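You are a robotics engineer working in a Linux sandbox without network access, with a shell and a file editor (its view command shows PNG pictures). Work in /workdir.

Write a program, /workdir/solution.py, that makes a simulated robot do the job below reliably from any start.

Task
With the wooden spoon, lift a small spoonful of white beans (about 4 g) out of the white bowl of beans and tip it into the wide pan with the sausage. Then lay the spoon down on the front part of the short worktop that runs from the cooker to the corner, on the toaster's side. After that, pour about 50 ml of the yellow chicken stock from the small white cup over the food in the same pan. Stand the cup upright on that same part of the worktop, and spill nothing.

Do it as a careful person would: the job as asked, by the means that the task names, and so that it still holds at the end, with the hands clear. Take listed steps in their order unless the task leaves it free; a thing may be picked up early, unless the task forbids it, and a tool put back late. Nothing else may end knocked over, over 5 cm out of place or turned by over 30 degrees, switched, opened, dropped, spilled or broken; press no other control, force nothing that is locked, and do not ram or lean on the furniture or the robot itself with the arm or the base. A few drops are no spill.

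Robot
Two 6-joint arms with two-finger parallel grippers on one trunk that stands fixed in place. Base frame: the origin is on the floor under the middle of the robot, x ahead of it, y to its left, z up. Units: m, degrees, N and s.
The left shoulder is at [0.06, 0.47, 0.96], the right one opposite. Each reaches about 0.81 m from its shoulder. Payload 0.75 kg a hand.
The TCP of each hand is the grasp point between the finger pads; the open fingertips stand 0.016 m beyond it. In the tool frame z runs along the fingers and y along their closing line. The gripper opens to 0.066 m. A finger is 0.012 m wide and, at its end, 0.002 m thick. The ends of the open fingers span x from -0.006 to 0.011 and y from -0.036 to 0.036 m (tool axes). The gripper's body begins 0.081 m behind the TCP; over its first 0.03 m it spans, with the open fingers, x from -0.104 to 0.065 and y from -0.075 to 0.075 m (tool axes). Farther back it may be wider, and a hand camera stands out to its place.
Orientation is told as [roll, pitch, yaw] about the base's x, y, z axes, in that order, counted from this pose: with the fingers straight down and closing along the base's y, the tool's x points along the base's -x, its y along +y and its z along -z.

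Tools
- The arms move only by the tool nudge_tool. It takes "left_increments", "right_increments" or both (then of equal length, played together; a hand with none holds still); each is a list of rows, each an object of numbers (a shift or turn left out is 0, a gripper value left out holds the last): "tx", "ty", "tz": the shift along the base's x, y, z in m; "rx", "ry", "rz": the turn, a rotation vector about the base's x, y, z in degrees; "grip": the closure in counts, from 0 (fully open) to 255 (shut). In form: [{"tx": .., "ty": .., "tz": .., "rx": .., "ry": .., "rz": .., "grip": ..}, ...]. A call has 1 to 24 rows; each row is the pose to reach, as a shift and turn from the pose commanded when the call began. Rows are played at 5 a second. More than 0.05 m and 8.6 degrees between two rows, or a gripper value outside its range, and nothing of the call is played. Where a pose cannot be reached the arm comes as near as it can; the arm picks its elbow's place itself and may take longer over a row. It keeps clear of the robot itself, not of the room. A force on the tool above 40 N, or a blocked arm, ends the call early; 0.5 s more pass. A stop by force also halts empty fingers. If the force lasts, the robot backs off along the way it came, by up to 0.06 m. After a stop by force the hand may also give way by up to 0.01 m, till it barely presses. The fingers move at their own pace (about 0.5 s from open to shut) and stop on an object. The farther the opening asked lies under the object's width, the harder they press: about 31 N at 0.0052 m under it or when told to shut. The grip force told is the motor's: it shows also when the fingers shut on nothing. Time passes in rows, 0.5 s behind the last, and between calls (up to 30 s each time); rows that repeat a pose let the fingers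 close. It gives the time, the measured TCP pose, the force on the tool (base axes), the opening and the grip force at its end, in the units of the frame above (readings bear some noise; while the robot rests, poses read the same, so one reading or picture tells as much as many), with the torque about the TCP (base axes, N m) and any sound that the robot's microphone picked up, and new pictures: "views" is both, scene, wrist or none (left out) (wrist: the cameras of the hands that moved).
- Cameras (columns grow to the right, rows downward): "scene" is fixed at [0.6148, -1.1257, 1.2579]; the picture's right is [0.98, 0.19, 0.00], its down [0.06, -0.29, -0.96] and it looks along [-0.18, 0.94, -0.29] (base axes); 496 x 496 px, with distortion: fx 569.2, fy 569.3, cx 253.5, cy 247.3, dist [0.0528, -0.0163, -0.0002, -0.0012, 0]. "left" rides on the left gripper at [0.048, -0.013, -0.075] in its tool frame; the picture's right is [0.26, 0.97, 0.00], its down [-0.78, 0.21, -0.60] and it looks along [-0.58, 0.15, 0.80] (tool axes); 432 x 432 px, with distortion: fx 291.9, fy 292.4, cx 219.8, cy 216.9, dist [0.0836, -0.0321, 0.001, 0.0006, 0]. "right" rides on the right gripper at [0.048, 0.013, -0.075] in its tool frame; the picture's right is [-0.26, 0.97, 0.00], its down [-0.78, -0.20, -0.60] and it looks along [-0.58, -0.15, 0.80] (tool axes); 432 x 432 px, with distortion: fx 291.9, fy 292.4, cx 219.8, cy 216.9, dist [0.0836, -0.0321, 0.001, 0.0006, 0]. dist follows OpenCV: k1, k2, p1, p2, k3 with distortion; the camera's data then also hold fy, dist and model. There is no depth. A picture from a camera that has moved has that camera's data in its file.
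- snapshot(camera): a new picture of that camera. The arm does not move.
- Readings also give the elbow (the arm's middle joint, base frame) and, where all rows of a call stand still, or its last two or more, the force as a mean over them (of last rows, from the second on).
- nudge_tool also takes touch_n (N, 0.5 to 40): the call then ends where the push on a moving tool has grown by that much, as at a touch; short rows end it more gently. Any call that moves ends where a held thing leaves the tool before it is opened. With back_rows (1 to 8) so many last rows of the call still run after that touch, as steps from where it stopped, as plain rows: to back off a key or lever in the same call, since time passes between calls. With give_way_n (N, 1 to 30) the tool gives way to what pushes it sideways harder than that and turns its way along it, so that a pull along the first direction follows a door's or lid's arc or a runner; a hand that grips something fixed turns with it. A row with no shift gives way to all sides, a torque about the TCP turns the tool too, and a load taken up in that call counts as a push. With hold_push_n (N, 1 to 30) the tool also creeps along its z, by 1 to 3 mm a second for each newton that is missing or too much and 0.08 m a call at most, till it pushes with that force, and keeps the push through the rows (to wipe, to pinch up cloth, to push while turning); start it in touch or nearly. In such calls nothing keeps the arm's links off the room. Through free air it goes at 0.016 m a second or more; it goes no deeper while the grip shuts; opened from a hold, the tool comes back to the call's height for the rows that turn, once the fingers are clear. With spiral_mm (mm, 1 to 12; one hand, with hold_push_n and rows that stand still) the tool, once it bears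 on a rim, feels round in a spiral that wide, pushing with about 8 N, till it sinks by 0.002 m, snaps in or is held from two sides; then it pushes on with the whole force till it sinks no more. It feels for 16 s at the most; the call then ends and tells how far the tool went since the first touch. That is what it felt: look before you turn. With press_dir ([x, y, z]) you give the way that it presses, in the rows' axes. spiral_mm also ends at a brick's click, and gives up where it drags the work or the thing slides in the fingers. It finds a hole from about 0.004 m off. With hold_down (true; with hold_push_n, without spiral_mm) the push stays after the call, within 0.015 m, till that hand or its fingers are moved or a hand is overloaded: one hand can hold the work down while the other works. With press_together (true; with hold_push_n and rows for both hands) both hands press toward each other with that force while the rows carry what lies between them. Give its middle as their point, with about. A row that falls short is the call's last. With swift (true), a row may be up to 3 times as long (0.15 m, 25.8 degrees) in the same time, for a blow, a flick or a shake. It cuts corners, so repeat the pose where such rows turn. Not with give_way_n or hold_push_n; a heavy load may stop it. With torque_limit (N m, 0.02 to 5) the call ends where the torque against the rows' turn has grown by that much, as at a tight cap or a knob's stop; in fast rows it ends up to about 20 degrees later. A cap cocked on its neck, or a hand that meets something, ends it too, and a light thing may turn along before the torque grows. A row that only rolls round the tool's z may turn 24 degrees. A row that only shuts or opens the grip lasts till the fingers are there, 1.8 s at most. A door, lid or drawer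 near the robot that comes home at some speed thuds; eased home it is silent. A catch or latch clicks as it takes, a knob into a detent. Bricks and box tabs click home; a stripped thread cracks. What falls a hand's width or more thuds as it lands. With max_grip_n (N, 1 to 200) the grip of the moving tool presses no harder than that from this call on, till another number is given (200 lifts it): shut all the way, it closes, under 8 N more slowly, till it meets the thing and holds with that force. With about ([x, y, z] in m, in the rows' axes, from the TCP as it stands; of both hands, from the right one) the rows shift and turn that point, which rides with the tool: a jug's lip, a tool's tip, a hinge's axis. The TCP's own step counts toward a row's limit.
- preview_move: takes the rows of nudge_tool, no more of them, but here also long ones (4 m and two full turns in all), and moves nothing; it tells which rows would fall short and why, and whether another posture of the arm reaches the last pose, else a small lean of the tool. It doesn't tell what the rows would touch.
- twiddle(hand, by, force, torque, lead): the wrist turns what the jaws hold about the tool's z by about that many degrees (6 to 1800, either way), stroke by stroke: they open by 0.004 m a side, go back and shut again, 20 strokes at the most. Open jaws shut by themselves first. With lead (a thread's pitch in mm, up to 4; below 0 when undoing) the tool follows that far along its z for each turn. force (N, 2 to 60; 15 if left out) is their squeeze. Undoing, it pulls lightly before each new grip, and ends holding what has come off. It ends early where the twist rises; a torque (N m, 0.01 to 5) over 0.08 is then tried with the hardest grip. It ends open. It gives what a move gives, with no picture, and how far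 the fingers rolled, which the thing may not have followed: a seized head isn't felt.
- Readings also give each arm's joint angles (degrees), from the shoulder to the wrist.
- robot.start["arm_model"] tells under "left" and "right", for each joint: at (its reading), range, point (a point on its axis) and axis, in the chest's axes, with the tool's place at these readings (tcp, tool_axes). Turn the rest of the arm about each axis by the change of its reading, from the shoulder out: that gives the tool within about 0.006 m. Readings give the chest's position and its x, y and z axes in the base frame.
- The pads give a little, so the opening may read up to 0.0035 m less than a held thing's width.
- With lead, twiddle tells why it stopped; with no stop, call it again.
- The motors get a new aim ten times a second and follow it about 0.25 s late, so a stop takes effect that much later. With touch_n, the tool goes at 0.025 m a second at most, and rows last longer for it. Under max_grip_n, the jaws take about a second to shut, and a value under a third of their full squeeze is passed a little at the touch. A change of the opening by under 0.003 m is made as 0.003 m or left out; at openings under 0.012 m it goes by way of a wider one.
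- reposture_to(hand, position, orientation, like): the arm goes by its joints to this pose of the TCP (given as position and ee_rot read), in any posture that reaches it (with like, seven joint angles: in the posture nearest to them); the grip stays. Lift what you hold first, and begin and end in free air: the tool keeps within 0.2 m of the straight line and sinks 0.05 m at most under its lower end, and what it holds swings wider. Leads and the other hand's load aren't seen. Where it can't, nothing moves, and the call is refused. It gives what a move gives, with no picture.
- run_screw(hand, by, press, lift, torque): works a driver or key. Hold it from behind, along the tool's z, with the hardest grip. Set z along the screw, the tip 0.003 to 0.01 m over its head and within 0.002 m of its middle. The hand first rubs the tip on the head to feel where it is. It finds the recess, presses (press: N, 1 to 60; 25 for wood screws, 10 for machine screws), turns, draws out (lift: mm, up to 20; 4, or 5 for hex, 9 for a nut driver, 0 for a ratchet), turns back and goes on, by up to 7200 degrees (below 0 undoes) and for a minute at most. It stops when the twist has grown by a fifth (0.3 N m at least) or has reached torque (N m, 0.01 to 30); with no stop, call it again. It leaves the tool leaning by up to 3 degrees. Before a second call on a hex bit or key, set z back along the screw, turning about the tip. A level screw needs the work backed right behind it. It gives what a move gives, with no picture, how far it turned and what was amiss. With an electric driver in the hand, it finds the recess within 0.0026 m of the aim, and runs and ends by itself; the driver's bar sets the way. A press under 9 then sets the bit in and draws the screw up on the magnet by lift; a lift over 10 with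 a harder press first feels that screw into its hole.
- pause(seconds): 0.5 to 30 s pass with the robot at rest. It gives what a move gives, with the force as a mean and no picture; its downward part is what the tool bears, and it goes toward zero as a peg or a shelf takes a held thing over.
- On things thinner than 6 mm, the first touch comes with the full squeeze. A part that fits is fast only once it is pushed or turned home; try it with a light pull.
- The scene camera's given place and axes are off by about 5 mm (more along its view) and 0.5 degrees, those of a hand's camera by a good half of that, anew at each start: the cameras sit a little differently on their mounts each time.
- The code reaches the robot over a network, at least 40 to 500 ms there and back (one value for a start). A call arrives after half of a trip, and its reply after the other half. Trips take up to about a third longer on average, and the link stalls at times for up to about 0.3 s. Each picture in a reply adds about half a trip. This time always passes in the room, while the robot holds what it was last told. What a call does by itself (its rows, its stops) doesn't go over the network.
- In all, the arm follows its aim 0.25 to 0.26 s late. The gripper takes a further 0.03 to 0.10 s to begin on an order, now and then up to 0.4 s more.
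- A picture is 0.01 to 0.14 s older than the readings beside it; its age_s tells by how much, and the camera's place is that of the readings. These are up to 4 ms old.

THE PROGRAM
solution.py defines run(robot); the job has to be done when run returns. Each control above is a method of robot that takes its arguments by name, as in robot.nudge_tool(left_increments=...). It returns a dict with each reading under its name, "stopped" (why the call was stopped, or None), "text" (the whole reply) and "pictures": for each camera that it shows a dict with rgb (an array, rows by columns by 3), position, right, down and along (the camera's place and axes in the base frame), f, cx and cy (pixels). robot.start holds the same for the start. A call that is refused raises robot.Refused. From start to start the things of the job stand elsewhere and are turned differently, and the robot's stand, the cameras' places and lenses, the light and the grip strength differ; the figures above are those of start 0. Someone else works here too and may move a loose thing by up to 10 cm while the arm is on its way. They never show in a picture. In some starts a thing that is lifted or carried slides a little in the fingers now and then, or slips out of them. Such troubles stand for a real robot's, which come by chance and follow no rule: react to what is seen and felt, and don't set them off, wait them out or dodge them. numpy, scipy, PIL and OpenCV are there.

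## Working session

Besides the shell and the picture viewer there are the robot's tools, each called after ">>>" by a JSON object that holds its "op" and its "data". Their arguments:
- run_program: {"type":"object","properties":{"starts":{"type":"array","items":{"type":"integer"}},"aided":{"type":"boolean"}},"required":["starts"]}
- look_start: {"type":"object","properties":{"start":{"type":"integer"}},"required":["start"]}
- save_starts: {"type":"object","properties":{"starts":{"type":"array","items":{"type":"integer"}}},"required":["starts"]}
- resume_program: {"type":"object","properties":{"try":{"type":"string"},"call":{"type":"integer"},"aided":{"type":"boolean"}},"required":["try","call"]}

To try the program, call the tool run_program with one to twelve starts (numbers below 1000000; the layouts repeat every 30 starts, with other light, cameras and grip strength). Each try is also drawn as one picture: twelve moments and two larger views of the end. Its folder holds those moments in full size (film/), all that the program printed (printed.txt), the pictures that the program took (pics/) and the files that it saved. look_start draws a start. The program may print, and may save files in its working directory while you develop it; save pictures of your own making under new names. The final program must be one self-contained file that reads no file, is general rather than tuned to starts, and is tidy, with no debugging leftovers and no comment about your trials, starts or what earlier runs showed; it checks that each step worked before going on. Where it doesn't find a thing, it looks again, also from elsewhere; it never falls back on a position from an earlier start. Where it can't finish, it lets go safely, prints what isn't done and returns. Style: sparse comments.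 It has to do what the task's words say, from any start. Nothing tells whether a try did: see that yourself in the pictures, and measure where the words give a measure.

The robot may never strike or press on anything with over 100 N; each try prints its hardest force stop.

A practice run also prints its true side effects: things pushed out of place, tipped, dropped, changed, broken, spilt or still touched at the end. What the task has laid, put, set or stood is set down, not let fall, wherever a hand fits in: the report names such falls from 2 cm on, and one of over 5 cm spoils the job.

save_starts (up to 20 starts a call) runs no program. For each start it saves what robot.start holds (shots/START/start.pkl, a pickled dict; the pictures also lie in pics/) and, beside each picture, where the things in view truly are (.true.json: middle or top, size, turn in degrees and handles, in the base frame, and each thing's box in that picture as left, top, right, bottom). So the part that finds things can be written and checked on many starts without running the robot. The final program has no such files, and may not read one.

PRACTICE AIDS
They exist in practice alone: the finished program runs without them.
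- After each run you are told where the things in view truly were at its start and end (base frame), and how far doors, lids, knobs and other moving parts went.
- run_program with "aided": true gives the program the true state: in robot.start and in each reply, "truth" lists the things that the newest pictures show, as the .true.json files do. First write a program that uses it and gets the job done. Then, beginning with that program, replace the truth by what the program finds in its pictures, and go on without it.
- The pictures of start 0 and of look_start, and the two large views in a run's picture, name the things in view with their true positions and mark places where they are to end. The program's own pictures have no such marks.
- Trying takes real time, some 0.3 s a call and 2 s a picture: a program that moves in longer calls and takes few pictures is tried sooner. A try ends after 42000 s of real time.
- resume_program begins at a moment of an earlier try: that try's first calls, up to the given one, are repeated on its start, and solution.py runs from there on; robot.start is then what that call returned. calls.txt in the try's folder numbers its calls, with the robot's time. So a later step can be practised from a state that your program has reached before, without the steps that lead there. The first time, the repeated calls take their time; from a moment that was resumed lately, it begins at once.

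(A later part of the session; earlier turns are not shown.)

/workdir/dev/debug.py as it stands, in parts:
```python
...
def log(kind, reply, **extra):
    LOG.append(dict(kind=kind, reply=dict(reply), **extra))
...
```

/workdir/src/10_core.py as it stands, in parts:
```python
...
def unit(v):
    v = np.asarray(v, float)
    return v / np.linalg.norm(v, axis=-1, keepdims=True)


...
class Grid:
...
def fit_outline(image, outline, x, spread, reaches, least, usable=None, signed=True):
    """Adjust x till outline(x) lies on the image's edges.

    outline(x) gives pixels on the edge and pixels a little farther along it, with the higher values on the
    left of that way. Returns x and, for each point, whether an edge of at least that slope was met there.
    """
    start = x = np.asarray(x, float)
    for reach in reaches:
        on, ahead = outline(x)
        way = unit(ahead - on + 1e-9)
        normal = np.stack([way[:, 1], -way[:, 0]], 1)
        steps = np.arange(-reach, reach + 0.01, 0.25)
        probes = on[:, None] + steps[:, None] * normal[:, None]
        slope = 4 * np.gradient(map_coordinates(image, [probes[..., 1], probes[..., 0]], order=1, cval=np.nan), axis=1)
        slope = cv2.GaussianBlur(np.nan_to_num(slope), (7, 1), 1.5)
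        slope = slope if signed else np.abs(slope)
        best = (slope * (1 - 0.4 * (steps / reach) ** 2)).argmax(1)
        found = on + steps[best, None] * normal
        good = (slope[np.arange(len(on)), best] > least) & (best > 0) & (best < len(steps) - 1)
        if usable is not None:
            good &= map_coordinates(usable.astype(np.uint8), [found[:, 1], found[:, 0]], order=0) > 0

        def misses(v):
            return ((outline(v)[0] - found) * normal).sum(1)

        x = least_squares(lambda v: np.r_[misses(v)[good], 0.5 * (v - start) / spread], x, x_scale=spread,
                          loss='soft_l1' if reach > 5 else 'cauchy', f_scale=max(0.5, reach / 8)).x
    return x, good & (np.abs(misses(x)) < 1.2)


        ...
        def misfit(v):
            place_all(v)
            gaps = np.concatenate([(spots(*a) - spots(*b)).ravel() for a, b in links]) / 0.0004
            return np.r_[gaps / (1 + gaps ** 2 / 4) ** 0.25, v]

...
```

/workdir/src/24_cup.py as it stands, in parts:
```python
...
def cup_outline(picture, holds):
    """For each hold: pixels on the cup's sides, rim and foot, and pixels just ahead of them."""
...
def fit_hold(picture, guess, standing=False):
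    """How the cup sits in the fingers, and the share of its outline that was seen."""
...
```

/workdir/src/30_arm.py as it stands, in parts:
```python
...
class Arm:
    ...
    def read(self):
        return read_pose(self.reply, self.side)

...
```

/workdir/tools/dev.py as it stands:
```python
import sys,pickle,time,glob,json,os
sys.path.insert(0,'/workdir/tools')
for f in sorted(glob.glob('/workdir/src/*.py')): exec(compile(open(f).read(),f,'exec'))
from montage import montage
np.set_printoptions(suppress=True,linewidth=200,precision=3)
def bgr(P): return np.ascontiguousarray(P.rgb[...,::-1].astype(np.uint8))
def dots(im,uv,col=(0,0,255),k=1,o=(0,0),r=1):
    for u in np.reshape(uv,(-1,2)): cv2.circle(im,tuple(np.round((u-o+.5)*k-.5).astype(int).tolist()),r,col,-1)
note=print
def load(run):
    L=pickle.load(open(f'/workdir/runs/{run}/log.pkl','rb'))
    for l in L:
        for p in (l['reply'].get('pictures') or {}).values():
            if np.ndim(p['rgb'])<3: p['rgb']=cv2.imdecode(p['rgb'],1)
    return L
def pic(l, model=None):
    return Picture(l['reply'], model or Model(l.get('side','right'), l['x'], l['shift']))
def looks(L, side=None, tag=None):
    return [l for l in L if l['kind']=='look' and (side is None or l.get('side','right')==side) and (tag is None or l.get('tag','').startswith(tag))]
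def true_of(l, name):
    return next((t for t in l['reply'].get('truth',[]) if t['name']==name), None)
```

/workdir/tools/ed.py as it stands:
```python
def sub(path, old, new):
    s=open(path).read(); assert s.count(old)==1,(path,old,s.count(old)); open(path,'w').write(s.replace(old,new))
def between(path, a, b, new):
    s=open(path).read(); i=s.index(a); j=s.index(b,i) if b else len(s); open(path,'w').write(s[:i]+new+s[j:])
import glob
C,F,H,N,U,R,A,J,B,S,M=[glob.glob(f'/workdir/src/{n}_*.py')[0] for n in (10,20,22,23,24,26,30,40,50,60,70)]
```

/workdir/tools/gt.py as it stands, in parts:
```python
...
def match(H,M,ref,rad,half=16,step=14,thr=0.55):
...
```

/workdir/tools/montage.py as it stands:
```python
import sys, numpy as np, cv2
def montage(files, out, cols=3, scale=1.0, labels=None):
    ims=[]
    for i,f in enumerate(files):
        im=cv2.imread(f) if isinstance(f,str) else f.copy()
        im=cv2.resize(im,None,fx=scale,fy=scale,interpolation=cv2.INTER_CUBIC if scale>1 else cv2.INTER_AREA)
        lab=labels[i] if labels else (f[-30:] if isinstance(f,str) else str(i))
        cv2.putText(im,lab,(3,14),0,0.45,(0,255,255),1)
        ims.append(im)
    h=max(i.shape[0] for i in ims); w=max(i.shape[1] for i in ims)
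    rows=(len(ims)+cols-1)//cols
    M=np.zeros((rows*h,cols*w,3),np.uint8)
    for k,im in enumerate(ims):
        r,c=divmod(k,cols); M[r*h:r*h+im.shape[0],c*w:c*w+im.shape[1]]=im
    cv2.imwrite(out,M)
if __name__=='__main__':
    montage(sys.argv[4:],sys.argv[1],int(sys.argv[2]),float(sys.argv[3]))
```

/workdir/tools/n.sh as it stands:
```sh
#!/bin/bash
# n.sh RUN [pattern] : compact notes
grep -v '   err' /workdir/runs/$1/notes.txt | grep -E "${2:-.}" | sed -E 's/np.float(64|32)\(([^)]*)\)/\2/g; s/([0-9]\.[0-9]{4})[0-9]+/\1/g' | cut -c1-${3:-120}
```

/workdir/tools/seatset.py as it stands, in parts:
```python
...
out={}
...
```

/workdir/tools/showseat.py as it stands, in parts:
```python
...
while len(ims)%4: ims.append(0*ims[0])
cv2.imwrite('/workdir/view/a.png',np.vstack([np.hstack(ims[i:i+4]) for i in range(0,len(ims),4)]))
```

```bash
cd /workdir && cat > tools/roll.py <<'E'
import sys; exec(open('/workdir/tools/dev.py').read())
import re
for run in sys.argv[1:]:
    L=pickle.load(open(f'/workdir/runs/{run}/log.pkl','rb')); out=[]
    notes={}
    for ln in open(f'/workdir/runs/{run}/notes.txt'):
        m=re.match(r'\[(\d+)\] (seat) (True|False)? ?\[(.*)\]',ln)
        if m: notes[int(m[1])]=(m[3],np.array(m[4].split(),float))
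    for i,l in enumerate(L):
        t=true_of(l,'wooden spoon')
        if i not in notes or not t: continue
        c=np.array(t['centre']); d=unit(c-t['handles'][0]); pitch=np.degrees(np.arcsin(d[2]))
        if abs(pitch)<4: out.append(('|' if notes[i][0]=='True' else '')+f'{np.sqrt(max(0,t["tilt"]**2-pitch**2)):.0f}/{notes[i][1][5]:.0f}')
    print(run,' '.join(out))
E
python3 tools/roll.py 028_start0 028_start3 028_start9 028_start46 028_start53 028_start58 028_start31 026_start3 026_start7 026_start10 026_start14; cat tools/seatset.py tools/seatlib.py tools/seateval.py; ls -la sets
```

```text
028_start0 |2/0 2/-0 0/-1 |6/8 7/0 7/10 |5/7 6/10 6/0 6/5 12/0 12/13 |10/12 24/21 23/-0 |20/0 20/0
028_start3 |1/1 1/0 0/1 |2/-0 2/-0 1/0 2/0 2/0
028_start9 |1/1 2/5 |2/9 6/-8 6/-0 5/5 6/0 6/-1 6/2 11/0 12/12
028_start46 |0/1 0/1 1/1 |1/1 3/-0 0/2 1/1 1/0 1/1
028_start53 |0/0 0/4 0/1 |0/0 0/5 7/7 7/4 9/13 8/9
028_start58 |1/2 2/0 1/0 |1/2 2/-0 1/5 2/9 2/3 2/2 |2/3 2/-0 1/0 1/2
028_start31 |1/1 0/1 1/0 |1/3 3/2 3/4 2/4 3/4 4/0 2/3 2/4
026_start3 3/4 |2/4 9/8 7/0 7/0 8/-0 9/8 9/0 9/0 11/0 10/12 10/14 14/0 14/0 14/-0 15/-0 17/0 |5/4 7/7 6/6 6/6 5/7 5/5 4/6 3/4 3/5 3/5
026_start7 |1/-0 1/2 |1/6 1/0 1/0 2/0 1/0 0/0 0/0 1/0 |1/6 9/0 13/11 14/0 |7/10 8/0 7/7 8/6 8/8 10/6
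026_start10 |0/0 1/0 |1/0 0/4 2/4 0/5 0/3 3/4 7/0 13/0 14/-1 14/2 15/17 |14/19 13/0 16/2 16/3 16/0
026_start14 |1/1 |0/2 1/6 1/-0 1/0 1/-0 2/0 2/4 5/6 5/7 6/0 5/0 6/0 7/10 7/9 |8/9 6/0 6/8 6/9 6/8
exec(open('/workdir/tools/dev.py').read())
import re
out={}
for run in sys.argv[1:]:
    L=pickle.load(open(f'/workdir/runs/{run}/log.pkl','rb')); r0=L[0]['reply']
    for p in r0['pictures'].values(): p['rgb']=cv2.imdecode(p['rgb'],1)
    tint=Picture(r0,Model('right')).tint(); S=[]
    off=(looks(L,tag='seat')[0]['bowl']-next(true_of(l,'bean bowl') for l in looks(L,tag='bowl')[1:] if true_of(l,'bean bowl'))['centre'])*[1,1,0]
    for l in looks(L,tag='seat'):
        t=true_of(l,'wooden spoon')
        if not t: continue
        m=Model('right',l['x'],l['shift']); p,R=m.true(*read_pose(l['reply'],'right'))
        c=np.array(t['centre']); d=unit(c-t['handles'][0]); dt=d@R
        l=dict(l); l['reply']={k:v for k,v in l['reply'].items() if k not in('truth','text')}
        l['lean']=np.degrees(np.arctan2(dt[2],-dt[0])); l['head']=c+d*0.1255; l['way']=d; l['p']=p+R[:,0]*PAD; l['lever']=(l['head']+off-l['p'])@d; l['z']=((l['head']+off-l['lever']*d-p)@R)[2]; S.append(l)
    pickle.dump((tint,S),open(f'/workdir/sets/seat_{run}.pkl','wb')); print(run,len(S),end='; ')
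exec(open('/workdir/tools/dev.py').read())
note=lambda *a:None
def seatset(run):
    tint,S=pickle.load(open(f'/workdir/sets/seat_{run}.pkl','rb'))
    for l in S:
        p=l['reply']['pictures']['right']; p['rgb']=cv2.imdecode(p['rgb'],1)
    return tint,S
exec(open('/workdir/tools/seatlib.py').read())
import multiprocessing as mp
cv2.setNumThreads(1)
def fit2(picture, tint, guess, ky=0.0, sz=0.0005, syaw=2, sy=0.0003, cz=0, cyaw=3, kl=70, ka=0.01, sl=0.001):
    r, g, b = np.moveaxis(cv2.GaussianBlur(picture.rgb, (0, 0), 0.8), 2, 0)
    image = (r - np.exp(tint[0]) * g + ky * (g - np.exp(tint[1]) * b)) / (cv2.GaussianBlur(g, (0, 0), 6) + 25) / (1 + ky)
    seat = np.r_[guess[0], -0.0005, seat_depth(picture.width) - 0.002, 15, 0, guess[5]]
    for reach, spans, counts in ((4, (0.024, 0, cz, 24, cyaw, 0), (9, 1, 3 if cz else 1, 33, 5 if cyaw else 1, 1)),
                                 (2, (0.005, 0.0006, 0.002, 2.5, min(1.2, syaw), 0), (5, 3, 3, 7, 5, 1))):
        seats = lattice(seat, spans, counts)
        on, ahead, seen = held_outline(picture, seats)
        score = (np.clip(contrast(image, on, ahead, reach), -0.1, 0.12) * seen).sum(1)
        seat = seats[(score - kl * np.abs(seats[:, 0] - guess[0]) - ka * np.abs(seats[:, 3] - guess[3])).argmax()]
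    seen = held_outline(picture, seat[None])[2][0]
    seat, good = fit_outline(image, lambda v: [part[0, seen] for part in held_outline(picture, v[None])[:2]], seat,
                             np.array([sl, sy, sz, 3, syaw, 0.5]), (4, 3), 0.012)
    return seat, good.mean()
CFG=eval(sys.argv[1])
def one(f):
    run=os.path.basename(f)[5:-4]; tint,S=seatset(run); out=[]
    for l in S:
        if l['at'] in('to_station','count'): continue
        P=pic(l); g0=np.r_[0.11,0,0,20 if P.width<0.008 else 0,0,0]
        out.append([[s[3]-l['lean'],(s[0]-l['lever'])*1000,(s[2]-l['z'])*1000,g,P.width*1e4,((P.hand[1]@placed(seat_pose(s),X*0.03)+P.hand[0])[2]-(l['head']+l['way']*0.03)[2])*1000,l['lever']*1000] for c in CFG for s,g in [fit2(P,tint,g0,**c)]])
    out=np.array(out); out[...,[0,1,2,5]]-=np.median(out[...,[0,1,2,5]],axis=(0,1)); return out
with mp.Pool(2) as pool: Rs=np.concatenate(pool.map(one,sorted(glob.glob('/workdir/sets/seat_*'))))
print(len(Rs),'true lever pct',np.percentile(Rs[:,0,6],[2,16,50,84,98]).round())
for i,c in enumerate(CFG):
    r=Rs[:,i]; q=lambda v:np.percentile(np.abs(v),[50,90,99]).round(1)
    print(c,'lean',q(r[:,0]),'lever',q(r[:,1]),'tipz',q(r[:,5]),'seen',np.percentile(r[:,3],[5,50]).round(2))
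    print('   out',[f'a{x[0]:.0f}z{x[5]:.0f}g{x[3]:.2f}w{x[4]:.0f}' for x in r if abs(x[5])>9])
total 29612
drwxr-xr-x  2 agent agent    4096 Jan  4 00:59 .
drwxr-xr-x 14 agent agent    4096 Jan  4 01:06 ..
-rw-r--r--  1 agent agent 1257200 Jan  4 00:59 seat_026_start0.pkl
-rw-r--r--  1 agent agent 1499091 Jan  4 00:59 seat_026_start10.pkl
-rw-r--r--  1 agent agent 1931711 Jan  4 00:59 seat_026_start14.pkl
-rw-r--r--  1 agent agent 1773666 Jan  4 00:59 seat_026_start2.pkl
-rw-r--r--  1 agent agent 1122316 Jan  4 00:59 seat_026_start22.pkl
-rw-r--r--  1 agent agent 3141262 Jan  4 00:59 seat_026_start3.pkl
-rw-r--r--  1 agent agent 2565101 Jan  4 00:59 seat_026_start7.pkl
-rw-r--r--  1 agent agent 5252575 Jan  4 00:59 seat_027_start14.pkl
-rw-r--r--  1 agent agent 1819741 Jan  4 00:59 seat_027_start22.pkl
-rw-r--r--  1 agent agent 2331975 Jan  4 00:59 seat_027_start34.pkl
-rw-r--r--  1 agent agent 7595005 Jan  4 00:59 seat_027_start9.pkl
```

```bash
cd /workdir && cat > tools/track.py <<'E'
import sys,pickle,numpy as np
L=pickle.load(open(f'/workdir/runs/{sys.argv[1]}/log.pkl','rb')); last={}
for i,l in enumerate(L):
    for t in l['reply'].get('truth',[]):
        if t['name'] in sys.argv[2].split(','):
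            v=np.r_[t['centre'],t.get('tilt',0)/1000]
            if t['name'] not in last or np.abs(v-last[t['name']]).max()>0.0035:
                r=l['reply']; print(i,l['kind'],l.get('side'),l.get('tag',''),r['clock'],t['name'],t['centre'],t.get('tilt'),np.round(r['right_position'],3),r['right_wrist_force'],r['right_width']); last[t['name']]=v
E
python3 tools/track.py 028_start0 'saute pan,bean bowl'; tools/n.sh 028_start0 'food|dish|beans' | awk -F'[][]' '$2>235 && $2<260'
```

```text
0 start None  0.0 bean bowl [0.532, -0.484, 0.95] 0 [ 0.285 -0.307  1.193] [-0.8, 0.6, -0.3] 0.0659
0 start None  0.0 saute pan [0.455, 0.054, 0.967] 0 [ 0.285 -0.307  1.193] [-0.8, 0.6, -0.3] 0.0659
230 move right  493.8 bean bowl [0.536, -0.477, 0.954] 6 [ 0.486 -0.564  0.991] [15.9, -5.3, 4.7] 0.0062
231 move right  495.2 bean bowl [0.538, -0.474, 0.95] 0 [ 0.486 -0.565  0.998] [13.5, -4.8, -1.8] 0.0062
237 move right  510.6 bean bowl [0.535, -0.419, 0.95] 0 [ 0.509 -0.26   1.031] [-15.1, -3.5, -2.9] 0.0054
238 move right  516.0 saute pan [0.448, 0.203, 0.967] 0 [0.481 0.016 1.038] [-14.2, -21.2, -7.2] 0.0051
242 move right  526.4 saute pan [0.445, 0.207, 0.967] 0 [0.469 0.043 1.028] [21.3, 11.7, -3.5] 0.0043
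[239] dish [ 0.001  0.044 -0.003 11.153] 0.45
[239] beans 3 3.8
[241] food 0.15 0.11 [25 37]
[246] dish [-0.001  0.021 -0.026 -1.417] 0.3333
[249] dish [0.029 0.031 0.001 0.283] 0.2833
[252] dish [-0.025  0.018  0.084  4.96 ] 0.0833
[252] SETBACK the beans on the spoon are not to be seen [('serve', 1347), ('tip', 1332), ('count', 1295)]
```

```bash
cd /workdir && tools/n.sh 028_start36 'spoon|pinch|SETBACK' 130 | sed 's/  */ /g' | head -30; python3 tools/track.py 028_start36 'wooden spoon'; cat > tools/show.py <<'E'
import sys; exec(open('/workdir/tools/dev.py').read())
ims=[]
for a in sys.argv[1:]:
    if not a.isdigit(): L=load(a); continue
    l=L[int(a)]; im=bgr(pic(l)); cv2.putText(im,a+' '+l.get('tag',''),(3,425),0,0.5,(255,255,255),1); ims.append(im)
k=min(4,len(ims))
while len(ims)%k: ims.append(0*ims[0])
cv2.imwrite('/workdir/view/a.png',np.vstack([np.hstack(ims[i:i+k]) for i in range(0,len(ims),k)]))
E
```

```text
[26] spoon (array([ 0.3343, -0.2214, 0.925 ]), array([-0.0632, 0.998 , -0. ], dtype=float32))
[28] spoon (array([ 0.3342, -0.2217, 0.925 ]), array([-0.0622, 0.9981, -0. ], dtype=float32))
[28] pinch 0.012 [0.11 0. 0.01 0. 0. 0. ] 0.04
[30] spoon 0.11 [ 0.0003 -0.0002 0. ]
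[32] spoon 0.07 [0.0001 0.0001 0. ]
[34] spoon 0.025 None
[41] spoon None
[43] spoon (array([ 0.3882, -0.2917, 0.925 ]), array([-0.0741, 0.9973, -0. ], dtype=float32))
[45] spoon (array([ 0.3897, -0.2914, 0.925 ]), array([-0.0568, 0.9984, -0. ], dtype=float32))
[45] pinch 0.002 [ 0.07 0. 0.01 0. 0. 10. ] 0.024
[47] spoon 0.11 None
[50] spoon (array([ 0.3892, -0.2911, 0.925 ]), array([-0.0617, 0.9981, -0. ], dtype=float32))
[52] spoon (array([ 0.3892, -0.2912, 0.925 ]), array([-0.0598, 0.9982, -0. ], dtype=float32))
[52] pinch 0.002 [ 0.07 0. 0.01 0. 0. 10. ] 0.024
[54] spoon 0.11 None
[57] spoon (array([ 0.3891, -0.2912, 0.925 ]), array([-0.0614, 0.9981, -0. ], dtype=float32))
[59] spoon (array([ 0.3892, -0.2911, 0.925 ]), array([-0.0609, 0.9981, -0. ], dtype=float32))
[59] pinch 0.002 [ 0.07 0. 0.01 0. 0. 10. ] 0.024
[61] spoon 0.11 None
[64] spoon (array([ 0.3892, -0.2913, 0.925 ]), array([-0.0606, 0.9982, -0. ], dtype=float32))
[66] spoon (array([ 0.3894, -0.2913, 0.925 ]), array([-0.0598, 0.9982, -0. ], dtype=float32))
[66] pinch 0.002 [ 0.07 0. 0.01 0. 0. 10. ] 0.024
[68] spoon 0.11 None
[69] SETBACK the spoon could not be gripped [('serve', 1345), ('take', 1112)]
[78] spoon (array([ 0.3894, -0.2911, 0.925 ]), array([-0.0599, 0.9982, -0. ], dtype=float32))
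[80] spoon (array([ 0.3892, -0.2909, 0.925 ]), array([-0.0633, 0.998 , -0. ], dtype=float32))
[80] pinch 0.002 [ 0.07 0. 0.01 0. 0. 10. ] 0.024
[82] spoon 0.11 None
[85] spoon (array([ 0.3892, -0.2913, 0.925 ]), array([-0.0609, 0.9981, -0. ], dtype=float32))
[87] spoon (array([ 0.3892, -0.2914, 0.925 ]), array([-0.0602, 0.9982, -0. ], dtype=float32))
0 start None  0.0 wooden spoon [0.352, -0.352, 0.92] 0 [ 0.268 -0.322  1.194] [-0.3, 0.3, -0.3] 0.0659
33 move right  47.0 wooden spoon [0.387, -0.395, 0.92] 4 [ 0.352 -0.332  0.954] [1.2, -0.3, 6.4] 0.04
34 look right spoon 47.0 wooden spoon [0.407, -0.423, 0.92] 6 [ 0.352 -0.332  0.954] [1.2, -0.3, 6.4] 0.04
```

```bash
cd /workdir && python3 tools/show.py 028_start36 34 41 45 47
```

```text
(no output)
```

View /workdir/view/a.png

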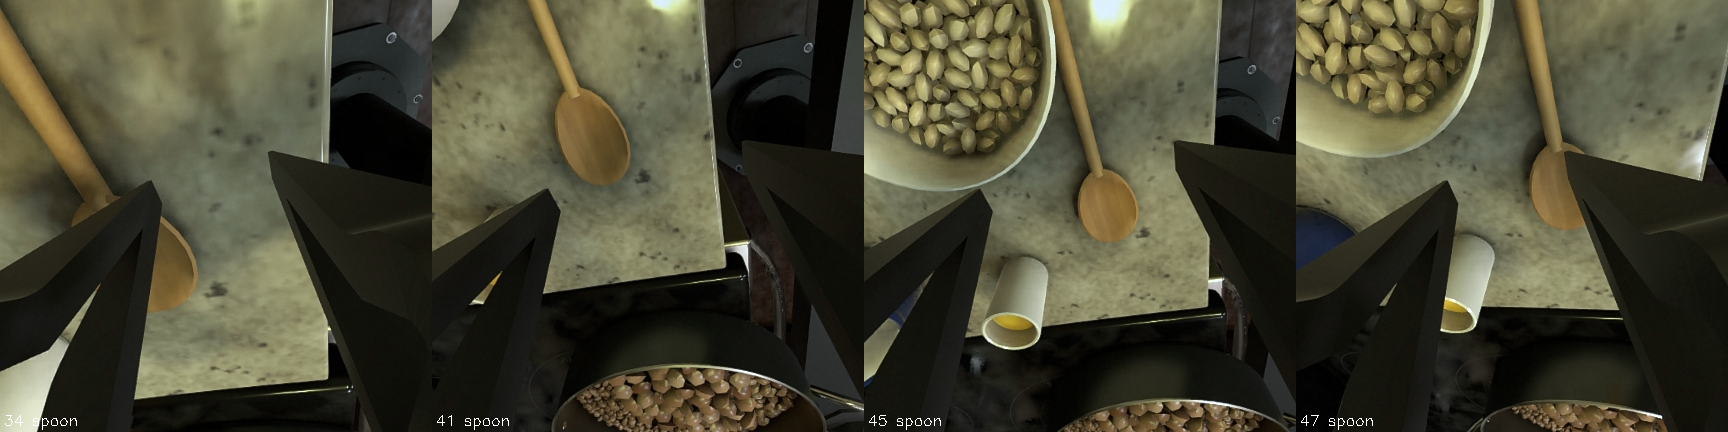

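```bash
cd /workdir && for s in 3 10 45 46 9 31; do echo == $s; tools/n.sh 028_start$s 'stance|hover |straddle|hold |GAUGE|SETBACK|TRUE' 125 | sed 's/  */ /g' | head -11; done
```

```text
== 3
[108] GAUGE [ 0.5256 -0.2841 0.914 ] 1.0 0.0154
[108] stance 0.012 [ 0.5256 -0.2841 0.914 ] -32 [ 0. 0. 0. 55. 0.]
[112] hover [ 0.5265 -0.2836 0.914 ] 0.4777
[115] straddle [-0.0013 0.0007 -0.0016 53.5447 0.2377] 0.5375
[115] TRUE open 199.9 w 0.0655 d [ 3.1 18.3 -24.8] tilt 0 [0.914, 0.986] [0.525, -0.265, 0.95]
[117] hold [-0.0025 -0.0014 0. 55.2477 -0.6995] 0.55
[117] TRUE held 202.0 w 0.0422 d [ 3. 16. -24.9] tilt 0 [0.914, 0.986] [0.525, -0.267, 0.95]
[119] hold [-0.0067 -0.0013 -0.0368 53.2392 -2.0404] 0.55
[119] TRUE held 205.5 w 0.0422 d [37.3 18. -5.2] tilt 1 [0.963, 1.037] [0.52, -0.265, 1.0]
[120] hold [-0.0066 -0.0013 -0.0368 53.4101 -2.1229] 0.55
[120] TRUE held 205.5 w 0.0422 d [37.3 18. -5.2] tilt 1 [0.963, 1.037] [0.52, -0.265, 1.0]
== 10
[100] GAUGE [ 0.5903 -0.1814 0.914 ] 0.6222 0.0178
[100] stance 0.02 [ 0.5903 -0.1814 0.914 ] 24 [ 0. 0. 0. 55. 0.]
[103] hover [ 0.5912 -0.1809 0.914 ] 0.2444
[108] stance 0.02 [ 0.5897 -0.1818 0.914 ] 24 [ 0. 0. 0. 55. 0.]
[112] hover [ 0.5914 -0.1808 0.914 ] 0.2555
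[117] stance 0.02 [ 0.5893 -0.182 0.914 ] 24 [ 0. 0. 0. 55. 0.]
[121] hover [ 0.5914 -0.181 0.914 ] 0.2444
[126] stance 0.02 [ 0.5895 -0.1816 0.914 ] 24 [ 0. 0. 0. 55. 0.]
[129] hover [ 0.5914 -0.1806 0.914 ] 0.2555
[134] stance 0.02 [ 0.5898 -0.1819 0.914 ] 24 [ 0. 0. 0. 55. 0.]
[138] hover [ 0.5914 -0.1808 0.914 ] 0.2333
== 45
[121] GAUGE [ 0.4597 -0.2867 0.914 ] 1.0 0.0175
[121] stance 0.008 [ 0.4597 -0.2867 0.914 ] -112 [ 0. 0. 0. 55. 0.]
[126] hover [ 0.4597 -0.2836 0.914 ] 0.3555
[131] stance 0.008 [ 0.4593 -0.2866 0.914 ] -112 [ 0. 0. 0. 55. 0.]
[136] hover [ 0.4598 -0.2854 0.914 ] 0.3111
[141] stance 0.008 [ 0.4592 -0.2864 0.914 ] -32 [ 0. 0. -0.0045 40. 0. ]
[144] hover [ 0.4579 -0.2863 0.914 ] 0.6888
[147] straddle [ 0.004 -0.0024 -0.0085 37.1631 -0.7492] 0.55
[147] TRUE open 309.4 w 0.0659 d [ -1.9 -1.3 -14.4] tilt 0 [0.914, 0.986] [0.463, -0.288, 0.95]
[149] hold [ 0.0028 -0.0009 -0.0078 34.9425 -0.6953] 0.55
[149] TRUE held 312.4 w 0.0442 d [ -1.5 -1.9 -15.4] tilt 0 [0.914, 0.986] [0.463, -0.288, 0.95]
== 46
[117] GAUGE [ 0.5595 -0.2844 0.914 ] 0.9555 0.0158
[117] stance 0.004 [ 0.5595 -0.2844 0.914 ] -48 [ 0. 0. 0. 55. 0.]
[121] hover [ 0.5645 -0.2899 0.914 ] 0.5777
[124] straddle [-0.0065 0.0022 -0.0027 54.9027 -0.121 ] 0.6125
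[124] TRUE open 207.1 w 0.066 d [ 0.5 -5.8 -21.3] tilt 0 [0.914, 0.986] [0.559, -0.294, 0.95]
[126] hold [-0.0097 -0.0011 -0.0006 52.7441 0.9654] 0.525
[126] TRUE held 209.0 w 0.0409 d [ 1.3 -10.1 -22.7] tilt 0 [0.914, 0.986] [0.558, -0.298, 0.95]
[128] hold [-0.0102 -0.0008 -0.0009 53.8311 0.3769] 0.4625
[128] TRUE held 211.7 w 0.0409 d [ 0.8 -10.1 -22.3] tilt 1 [1.006, 1.078] [0.558, -0.298, 1.042]
[131] hold [ 0.0027 0.0001 -0.0154 45.173 -2.3394] 0.55
[131] TRUE held 217.2 w 0.0409 d [ 3.6 -11.9 -27.3] tilt 1 [1.013, 1.086] [0.476, 0.013, 1.049]
== 9
[167] GAUGE [ 0.4471 -0.3165 0.914 ] 1.0 0.0160
[167] stance 0.02 [ 0.4471 -0.3165 0.914 ] -96 [ 0. 0. 0. 55. 0.]
[170] hover [ 0.4468 -0.316 0.914 ] 0.4777
[177] straddle [ 0.002 0.0007 0. 56.7587 -0.5012] 0.725
[177] TRUE open 325.1 w 0.0661 d [ -7.9 -0.2 -15.1] tilt 0 [0.914, 0.986] [0.448, -0.324, 0.95]
[179] hold [ 0.0011 -0.0009 0.0009 56.6974 -0.7324] 0.65
[179] TRUE held 327.0 w 0.0429 d [ -8.2 -2.5 -15.6] tilt 0 [0.914, 0.987] [0.446, -0.324, 0.951]
[180] SETBACK stopped in row 7 (right hand): the held thing left the tool; the commanded pose is now the measured one [('serv
[192] GAUGE [ 0.4591 -0.3293 0.914 ] 0.9888 0.0308
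[192] stance 0.012 [ 0.4591 -0.3293 0.914 ] -88 [ 0. 0. 0. 55. 0.]
[196] hover [ 0.4592 -0.3303 0.914 ] 0.5222
== 31
[137] GAUGE [ 0.463 -0.2231 0.914 ] 0.9777 0.0152
[137] stance 0.008 [ 0.463 -0.2231 0.914 ] -96 [ 0. 0. -0.0075 30. 0. ]
[142] hover [ 0.4634 -0.2237 0.914 ] 0.6777
[146] straddle [-0.0022 0.0001 -0.0096 32.1806 0.0284] 0.6125
[146] TRUE open 274.1 w 0.0659 d [ -0.8 3. -10.6] tilt 0 [0.914, 0.986] [0.47, -0.23, 0.95]
[148] hold [ 0.0012 -0.0006 -0.0105 41.1841 2.6411] 0.4875
[148] TRUE held 276.8 w 0.0443 d [ -0.2 1.2 -11.2] tilt 0 [0.914, 0.986] [0.468, -0.23, 0.95]
[150] hold [-0.0027 -0.0011 -0.0082 31.6829 -0.1136] 0.5375
[150] TRUE held 279.9 w 0.0443 d [ -1. 1.9 -11.6] tilt 1 [1.009, 1.082] [0.469, -0.227, 1.046]
[151] hold [-0.0026 -0.0011 -0.0079 32.283 -0.2032] 0.55
[151] TRUE held 279.9 w 0.0443 d [ -1. 1.9 -11.6] tilt 1 [1.009, 1.082] [0.469, -0.227, 1.046]
```

```bash
cd /workdir && cat > tools/cups.py <<'E'
import sys,re
for run in sys.argv[1:]:
    out=[]
    for l in open(f'/workdir/runs/{run}/notes.txt'):
        if not l.startswith('[') or '   err' in l: continue
        n=l[1:l.index(']')]; b=l[l.index(']')+2:].strip(); v=[float(x) for x in re.findall(r'-?\d+\.?\d*(?:e-?\d+)?',b)]
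        if b.startswith('GAUGE'): out.append(f'\n  G{v[4]*1000:.1f}' if len(v)>4 else 'G?')
        elif b.startswith('stance'): out.append(f'S(m{v[0]*1000:.0f},{v[4]:.0f},l{v[8]:.0f})')
        elif b.startswith('hover'): out.append(f'h{v[3]*100:.0f}')
        elif b.startswith(('straddle','hold')): out.append(f"{n}{b[0].upper()}:{v[0]*1000:.0f},{v[2]*1000:.0f},a{v[3]:.0f},g{v[5]*10:.0f}")
        elif b.startswith('TRUE') and v[5]>2: out[-1]+=f'/{b.split()[1]}t{v[5]:.0f}'
        elif b.startswith('TRUE down'): out.append(f'down{(v[6]-0.914)*1000:.0f}')
        elif b.startswith('SETBACK'): out.append('!'+b[8:60].split('[')[0])
        if len(out)>int(__import__('os').environ.get('N',45)): break
    print(run,' '.join(out))
E
python3 tools/cups.py 028_start0 028_start3 028_start45 028_start46 028_start9 028_start53 028_start58;  python3 tools/show.py 028_start10 103 028_start45 126 028_start3 112 119 028_start46 121 128 131 028_start9 179
```

```text
028_start0 !the beans on the spoon are not to be seen  
  G16.9 S(m20,-72,l55) h31 S(m20,-72,l55) h36 S(m20,-72,l55) h44 307S:0,2,a58,g6 309H:0,2,a56,g5 311H:0,-4,a54,g6 !the pan is out of reach  313H:2,-9,a52,g5 S(m20,-64,l52) 315H:-0,-0,a56,g6 317H:-0,1,a57,g5 318H:-0,1,a56,g6 down0 
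  G18.0 S(m20,-80,l55) h40 S(m20,-80,l55) h43 S(m20,-80,l55) h44 S(m20,-80,l55) h46 S(m20,-80,l55) h44 !the cup could not be gripped  
  G17.6 S(m20,-80,l55) h44 S(m20,-80,l55) h40 S(m20,-80,l55) h44 S(m20,-80,l55) h48 S(m20,-80,l55) h42 !the cup could not be gripped  
  G17.7 S(m20,-80,l55) h46 S(m20,-80,l55)
028_start3 
  G15.4 S(m12,-32,l55) h48 115S:-1,-2,a54,g5 117H:-2,0,a55,g6 119H:-7,-37,a53,g6 120H:-7,-37,a53,g6 S(m20,-32,l53) 122H:-7,-38,a53,g6 124H:-7,-38,a53,g6 125H:-6,-38,a53,g5 down0 
  G13.0 S(m20,-88,l55) h36 S(m20,-88,l55) h31 S(m20,-88,l55) h42 S(m20,-88,l55) h29 S(m20,-88,l55) h42 !the cup could not be gripped  
  G16.2 S(m20,-88,l55) h31 S(m20,-88,l55) h36 S(m20,-88,l55) h29 S(m20,-88,l55) h31 S(m20,-88,l55) h31 !the cup could not be gripped  
  G16.4 S(m20,-88,l55) h33 S(m20,-88,l55) h31 S(m20,-88,l55) h32 S(m20,-88,l55) h36 S(m20,-88,l55)
028_start45 
  G17.6 S(m8,-112,l55) h36 S(m8,-112,l55) h31 S(m8,-32,l40) h69 147S:4,-8,a37,g6 149H:3,-8,a35,g6 151H:1,-5,a40,g7 152H:3,-8,a36,g5 S(m20,-32,l36) 154H:1,-5,a40,g6/heldt4 156H:1,-5,a40,g7 157H:1,-5,a40,g8 down0 
  G16.5 S(m12,-96,l55) h33 S(m12,-96,l55) h43 S(m12,-96,l55) h34 S(m12,-96,l55) h47 S(m12,-96,l55) h48 !the cup could not be gripped  
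  G17.0 S(m12,-96,l55) h38 S(m12,-96,l55) h36 S(m12,-96,l55) h48 S(m12,-96,l55) h47 S(m12,-96,l55) h43 !the cup could not be gripped  
  G17.2 S(m12,-96,l55) h36 S(m12,-96,l55) h51 S(m12,-96,l55)
028_start46 
  G15.9 S(m4,-48,l55) h58 124S:-6,-3,a55,g6 126H:-10,-1,a53,g5 128H:-10,-1,a54,g5 131H:3,-15,a45,g6 134H:1,-6,a47,g4/heldt10 137H:4,-12,a46,g6/heldt8 140H:-0,-15,a51,g6/heldt10 143H:2,-13,a46,g6/heldt4 144H:2,-13,a46,g6/heldt4 S(m20,-56,l46) 146H:7,-10,a44,g4/heldt8 148H:5,-11,a39,g4/heldt9 150H:5,-9,a45,g4/heldt16/downt10 
  G17.1 S(m12,-64,l55) h51 166S:-9,0,a56,g6 168H:-9,-6,a72,g4 170H:2,-14,a44,g4 173H:3,-16,a67,g6 176H:13,-24,a53,g6/heldt12 177H:26,-21,a47,g4/heldt12 S(m20,-32,l47) 179H:13,-11,a66,g4/heldt8 181H:21,-16,a53,g4/heldt8 182H:21,-17,a49,g4/heldt7/downt8 G? 
  G25.4 S(m8,-24,l55) h58 199S:2,-2,a55,g6 201H:16,-11,a44,g6 203H:11,-12,a45,g6 206H:7,-12,a35,g5/heldt11 207H:7,-12,a35,g6/heldt11 S(m20,-32,l35) 209H:15,-10,a49,g4/heldt20 211H:8,-9,a34,g5/heldt20 213H:12,-9,a44,g6/heldt21/downt10 
  G27.1 S(m12,-56,l55) h60 S(m12,-56,l55)
028_start9 
  G16.0 S(m20,-96,l55) h48 177S:2,0,a57,g7 179H:1,1,a57,g6 !stopped in row 7 (right hand): the held thing left t 
  G30.8 S(m12,-88,l55) h52 199S:2,-5,a56,g7 201H:-1,-3,a54,g6 203H:-1,-2,a56,g6 207H:-1,-8,a55,g7 210H:-1,-4,a55,g6 213H:-1,-3,a58,g7 214H:-1,-3,a58,g7 S(m20,-80,l55) 216H:-2,-3,a53,g6/heldt3 218H:2,-5,a42,g5 220H:-1,-2,a56,g6/heldt14 down1 
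  G33.6
028_start53 
  G16.2 S(m20,-48,l55) h49 164S:-9,-1,a55,g6 166H:-10,-0,a52,g5 168H:-9,-2,a57,g5 171H:-10,-2,a60,g4 172H:-10,-2,a60,g5 S(m20,-72,l57) 174H:-12,-1,a56,g6 176H:-12,-0,a56,g6 177H:-12,-2,a56,g6 down1 
  G16.3
028_start58 
  G14.2 S(m12,-32,l55) h56 160S:1,-3,a54,g7 162H:-0,-3,a54,g6 164H:-1,-2,a54,g6 167H:-1,-9,a55,g7 170H:-0,-8,a53,g6 171H:-0,-8,a54,g6 S(m20,-32,l55) 173H:-2,-2,a52,g6 175H:6,-9,a39,g5 177H:-1,-3,a54,g7/heldt17 down1 
  G14.0
```

View /workdir/view/a.png

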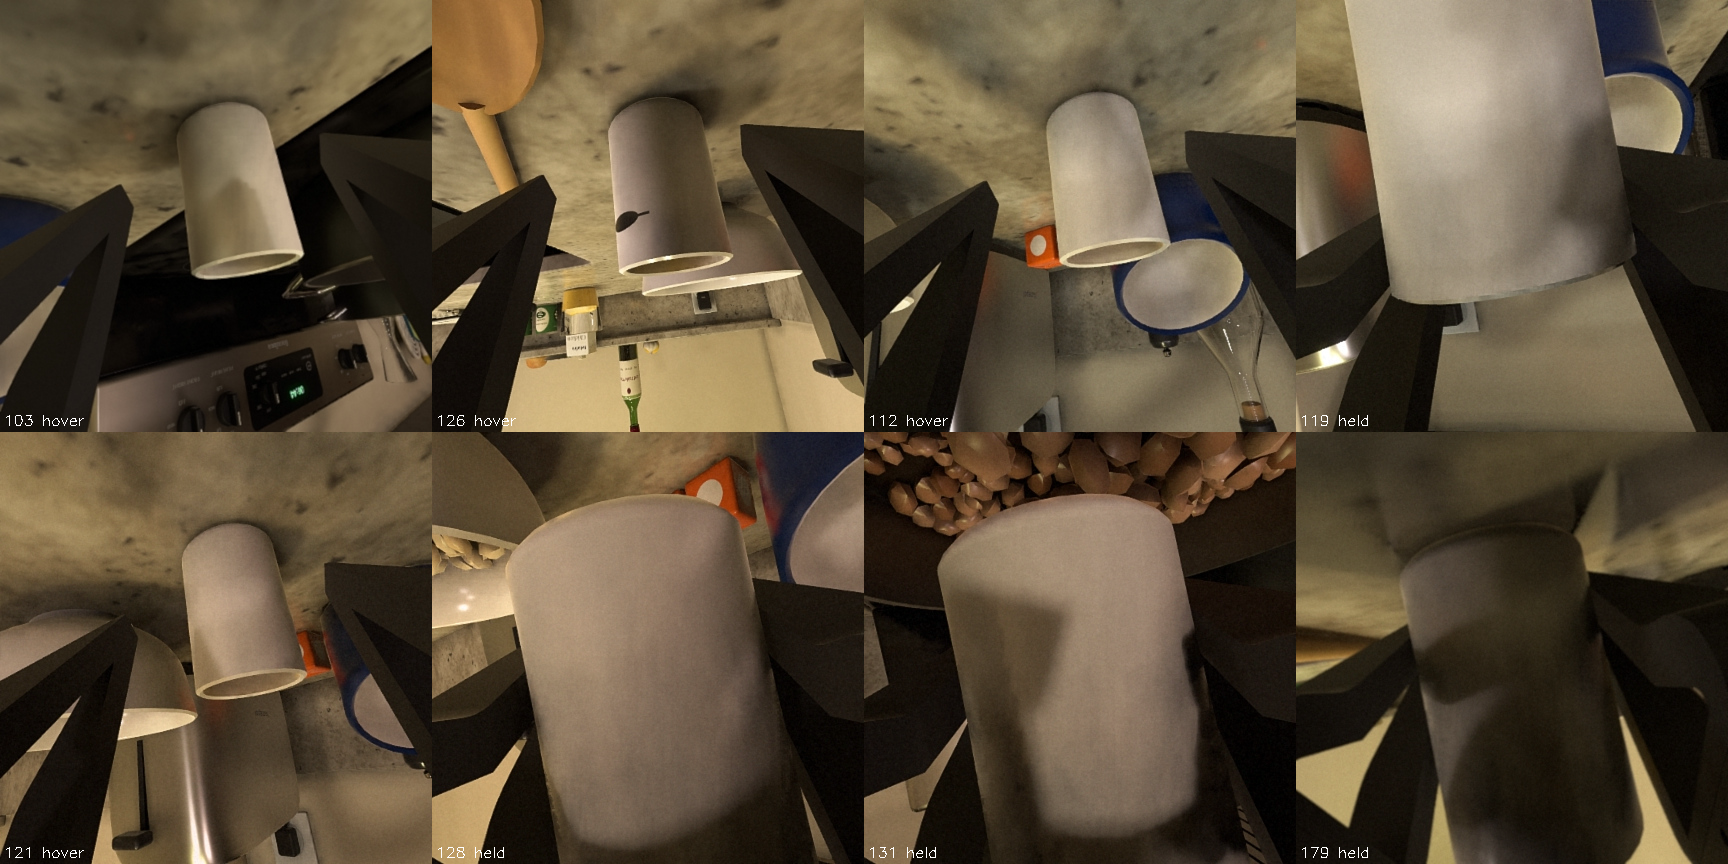

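```bash
cd /workdir && python3 - <<'E'
exec(open('tools/ed.py').read())
sub(C,'''        x = least_squares(lambda v: np.r_[misses(v)[good], 0.5 * (v - start) / spread], x, x_scale=spread,
                          loss='soft_l1' if reach > 5 else 'cauchy', f_scale=max(0.5, reach / 8)).x
''','''        def misfit(v, soft=max(0.5, reach / 4 * (reach > 5))):
            miss = misses(v)[good] / soft
            return np.r_[soft * np.sign(miss) * np.sqrt(np.log1p(miss ** 2)), 0.5 * (v - start) / spread]

        x = least_squares(misfit, x, x_scale=spread).x
''')
E
cat > tools/holdset.py <<'E'
exec(open('/workdir/tools/dev.py').read())
for run in sys.argv[1:]:
    L=pickle.load(open(f'/workdir/runs/{run}/log.pkl','rb')); S=[]; nh=0
    for i,l in enumerate(L):
        if l.get('tag') in('hover','straddle','held','gauge'):
            nh+=l['tag']=='hover'
            if l['tag']=='hover' and nh>8: continue
            l=dict(l,n=i,true=true_of(l,'small white cup')); l['reply']={k:v for k,v in l['reply'].items() if k not in('truth','text')}; S.append(l)
    pickle.dump(S,open(f'/workdir/sets/hold_{run}.pkl','wb')); print(run,len(S),end='; ')
E
python3 tools/holdset.py $(ls runs | grep 028_); python3 tools/seatset.py 028_start0 028_start3 028_start9 028_start10 028_start31 028_start45 028_start46 028_start53 028_start58
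cat > tools/showhold.py <<'E'
import sys; exec(open('/workdir/tools/dev.py').read())
ims=[]
for a in sys.argv[1:]:
    if not a.isdigit(): S={l['n']:l for l in pickle.load(open(f'/workdir/sets/hold_{a}.pkl','rb'))}; continue
    l=S[int(a)]; p=l['reply']['pictures']['right']; p['rgb']=cv2.imdecode(p['rgb'],1); P=pic(l)
    hold,seen=fit_hold(P,np.array([0,0,0,55,0.]),l['tag']=='straddle')
    im=(255*(bgr(P)/255)**0.6).astype(np.uint8); dots(im,cup_outline(P,hold[None])[0,0],(0,255,0))
    cv2.putText(im,f'{a} {seen:.2f} '+str(np.round(hold*[1000,1000,1000,1,1]).astype(int)),(3,20),0,0.5,(255,255,255),1); ims.append(im)
while len(ims)%4: ims.append(0*ims[0])
cv2.imwrite('/workdir/view/a.png',np.vstack([np.hstack(ims[i:i+4]) for i in range(0,len(ims),4)]))
E
python3 tools/showhold.py 028_start46 124 128 131 134 028_start58 160 164 175 028_start45 151
```

```text
028_start0 27; 028_start10 13; 028_start3 21; 028_start31 21; 028_start36 0; 028_start45 21; 028_start46 60; 028_start53 11; 028_start58 12; 028_start9 17; 028_start0 33; 028_start3 9; 028_start9 17; 028_start10 8; 028_start31 14; 028_start45 10; 028_start46 10; 028_start53 17; 028_start58 16; 
```

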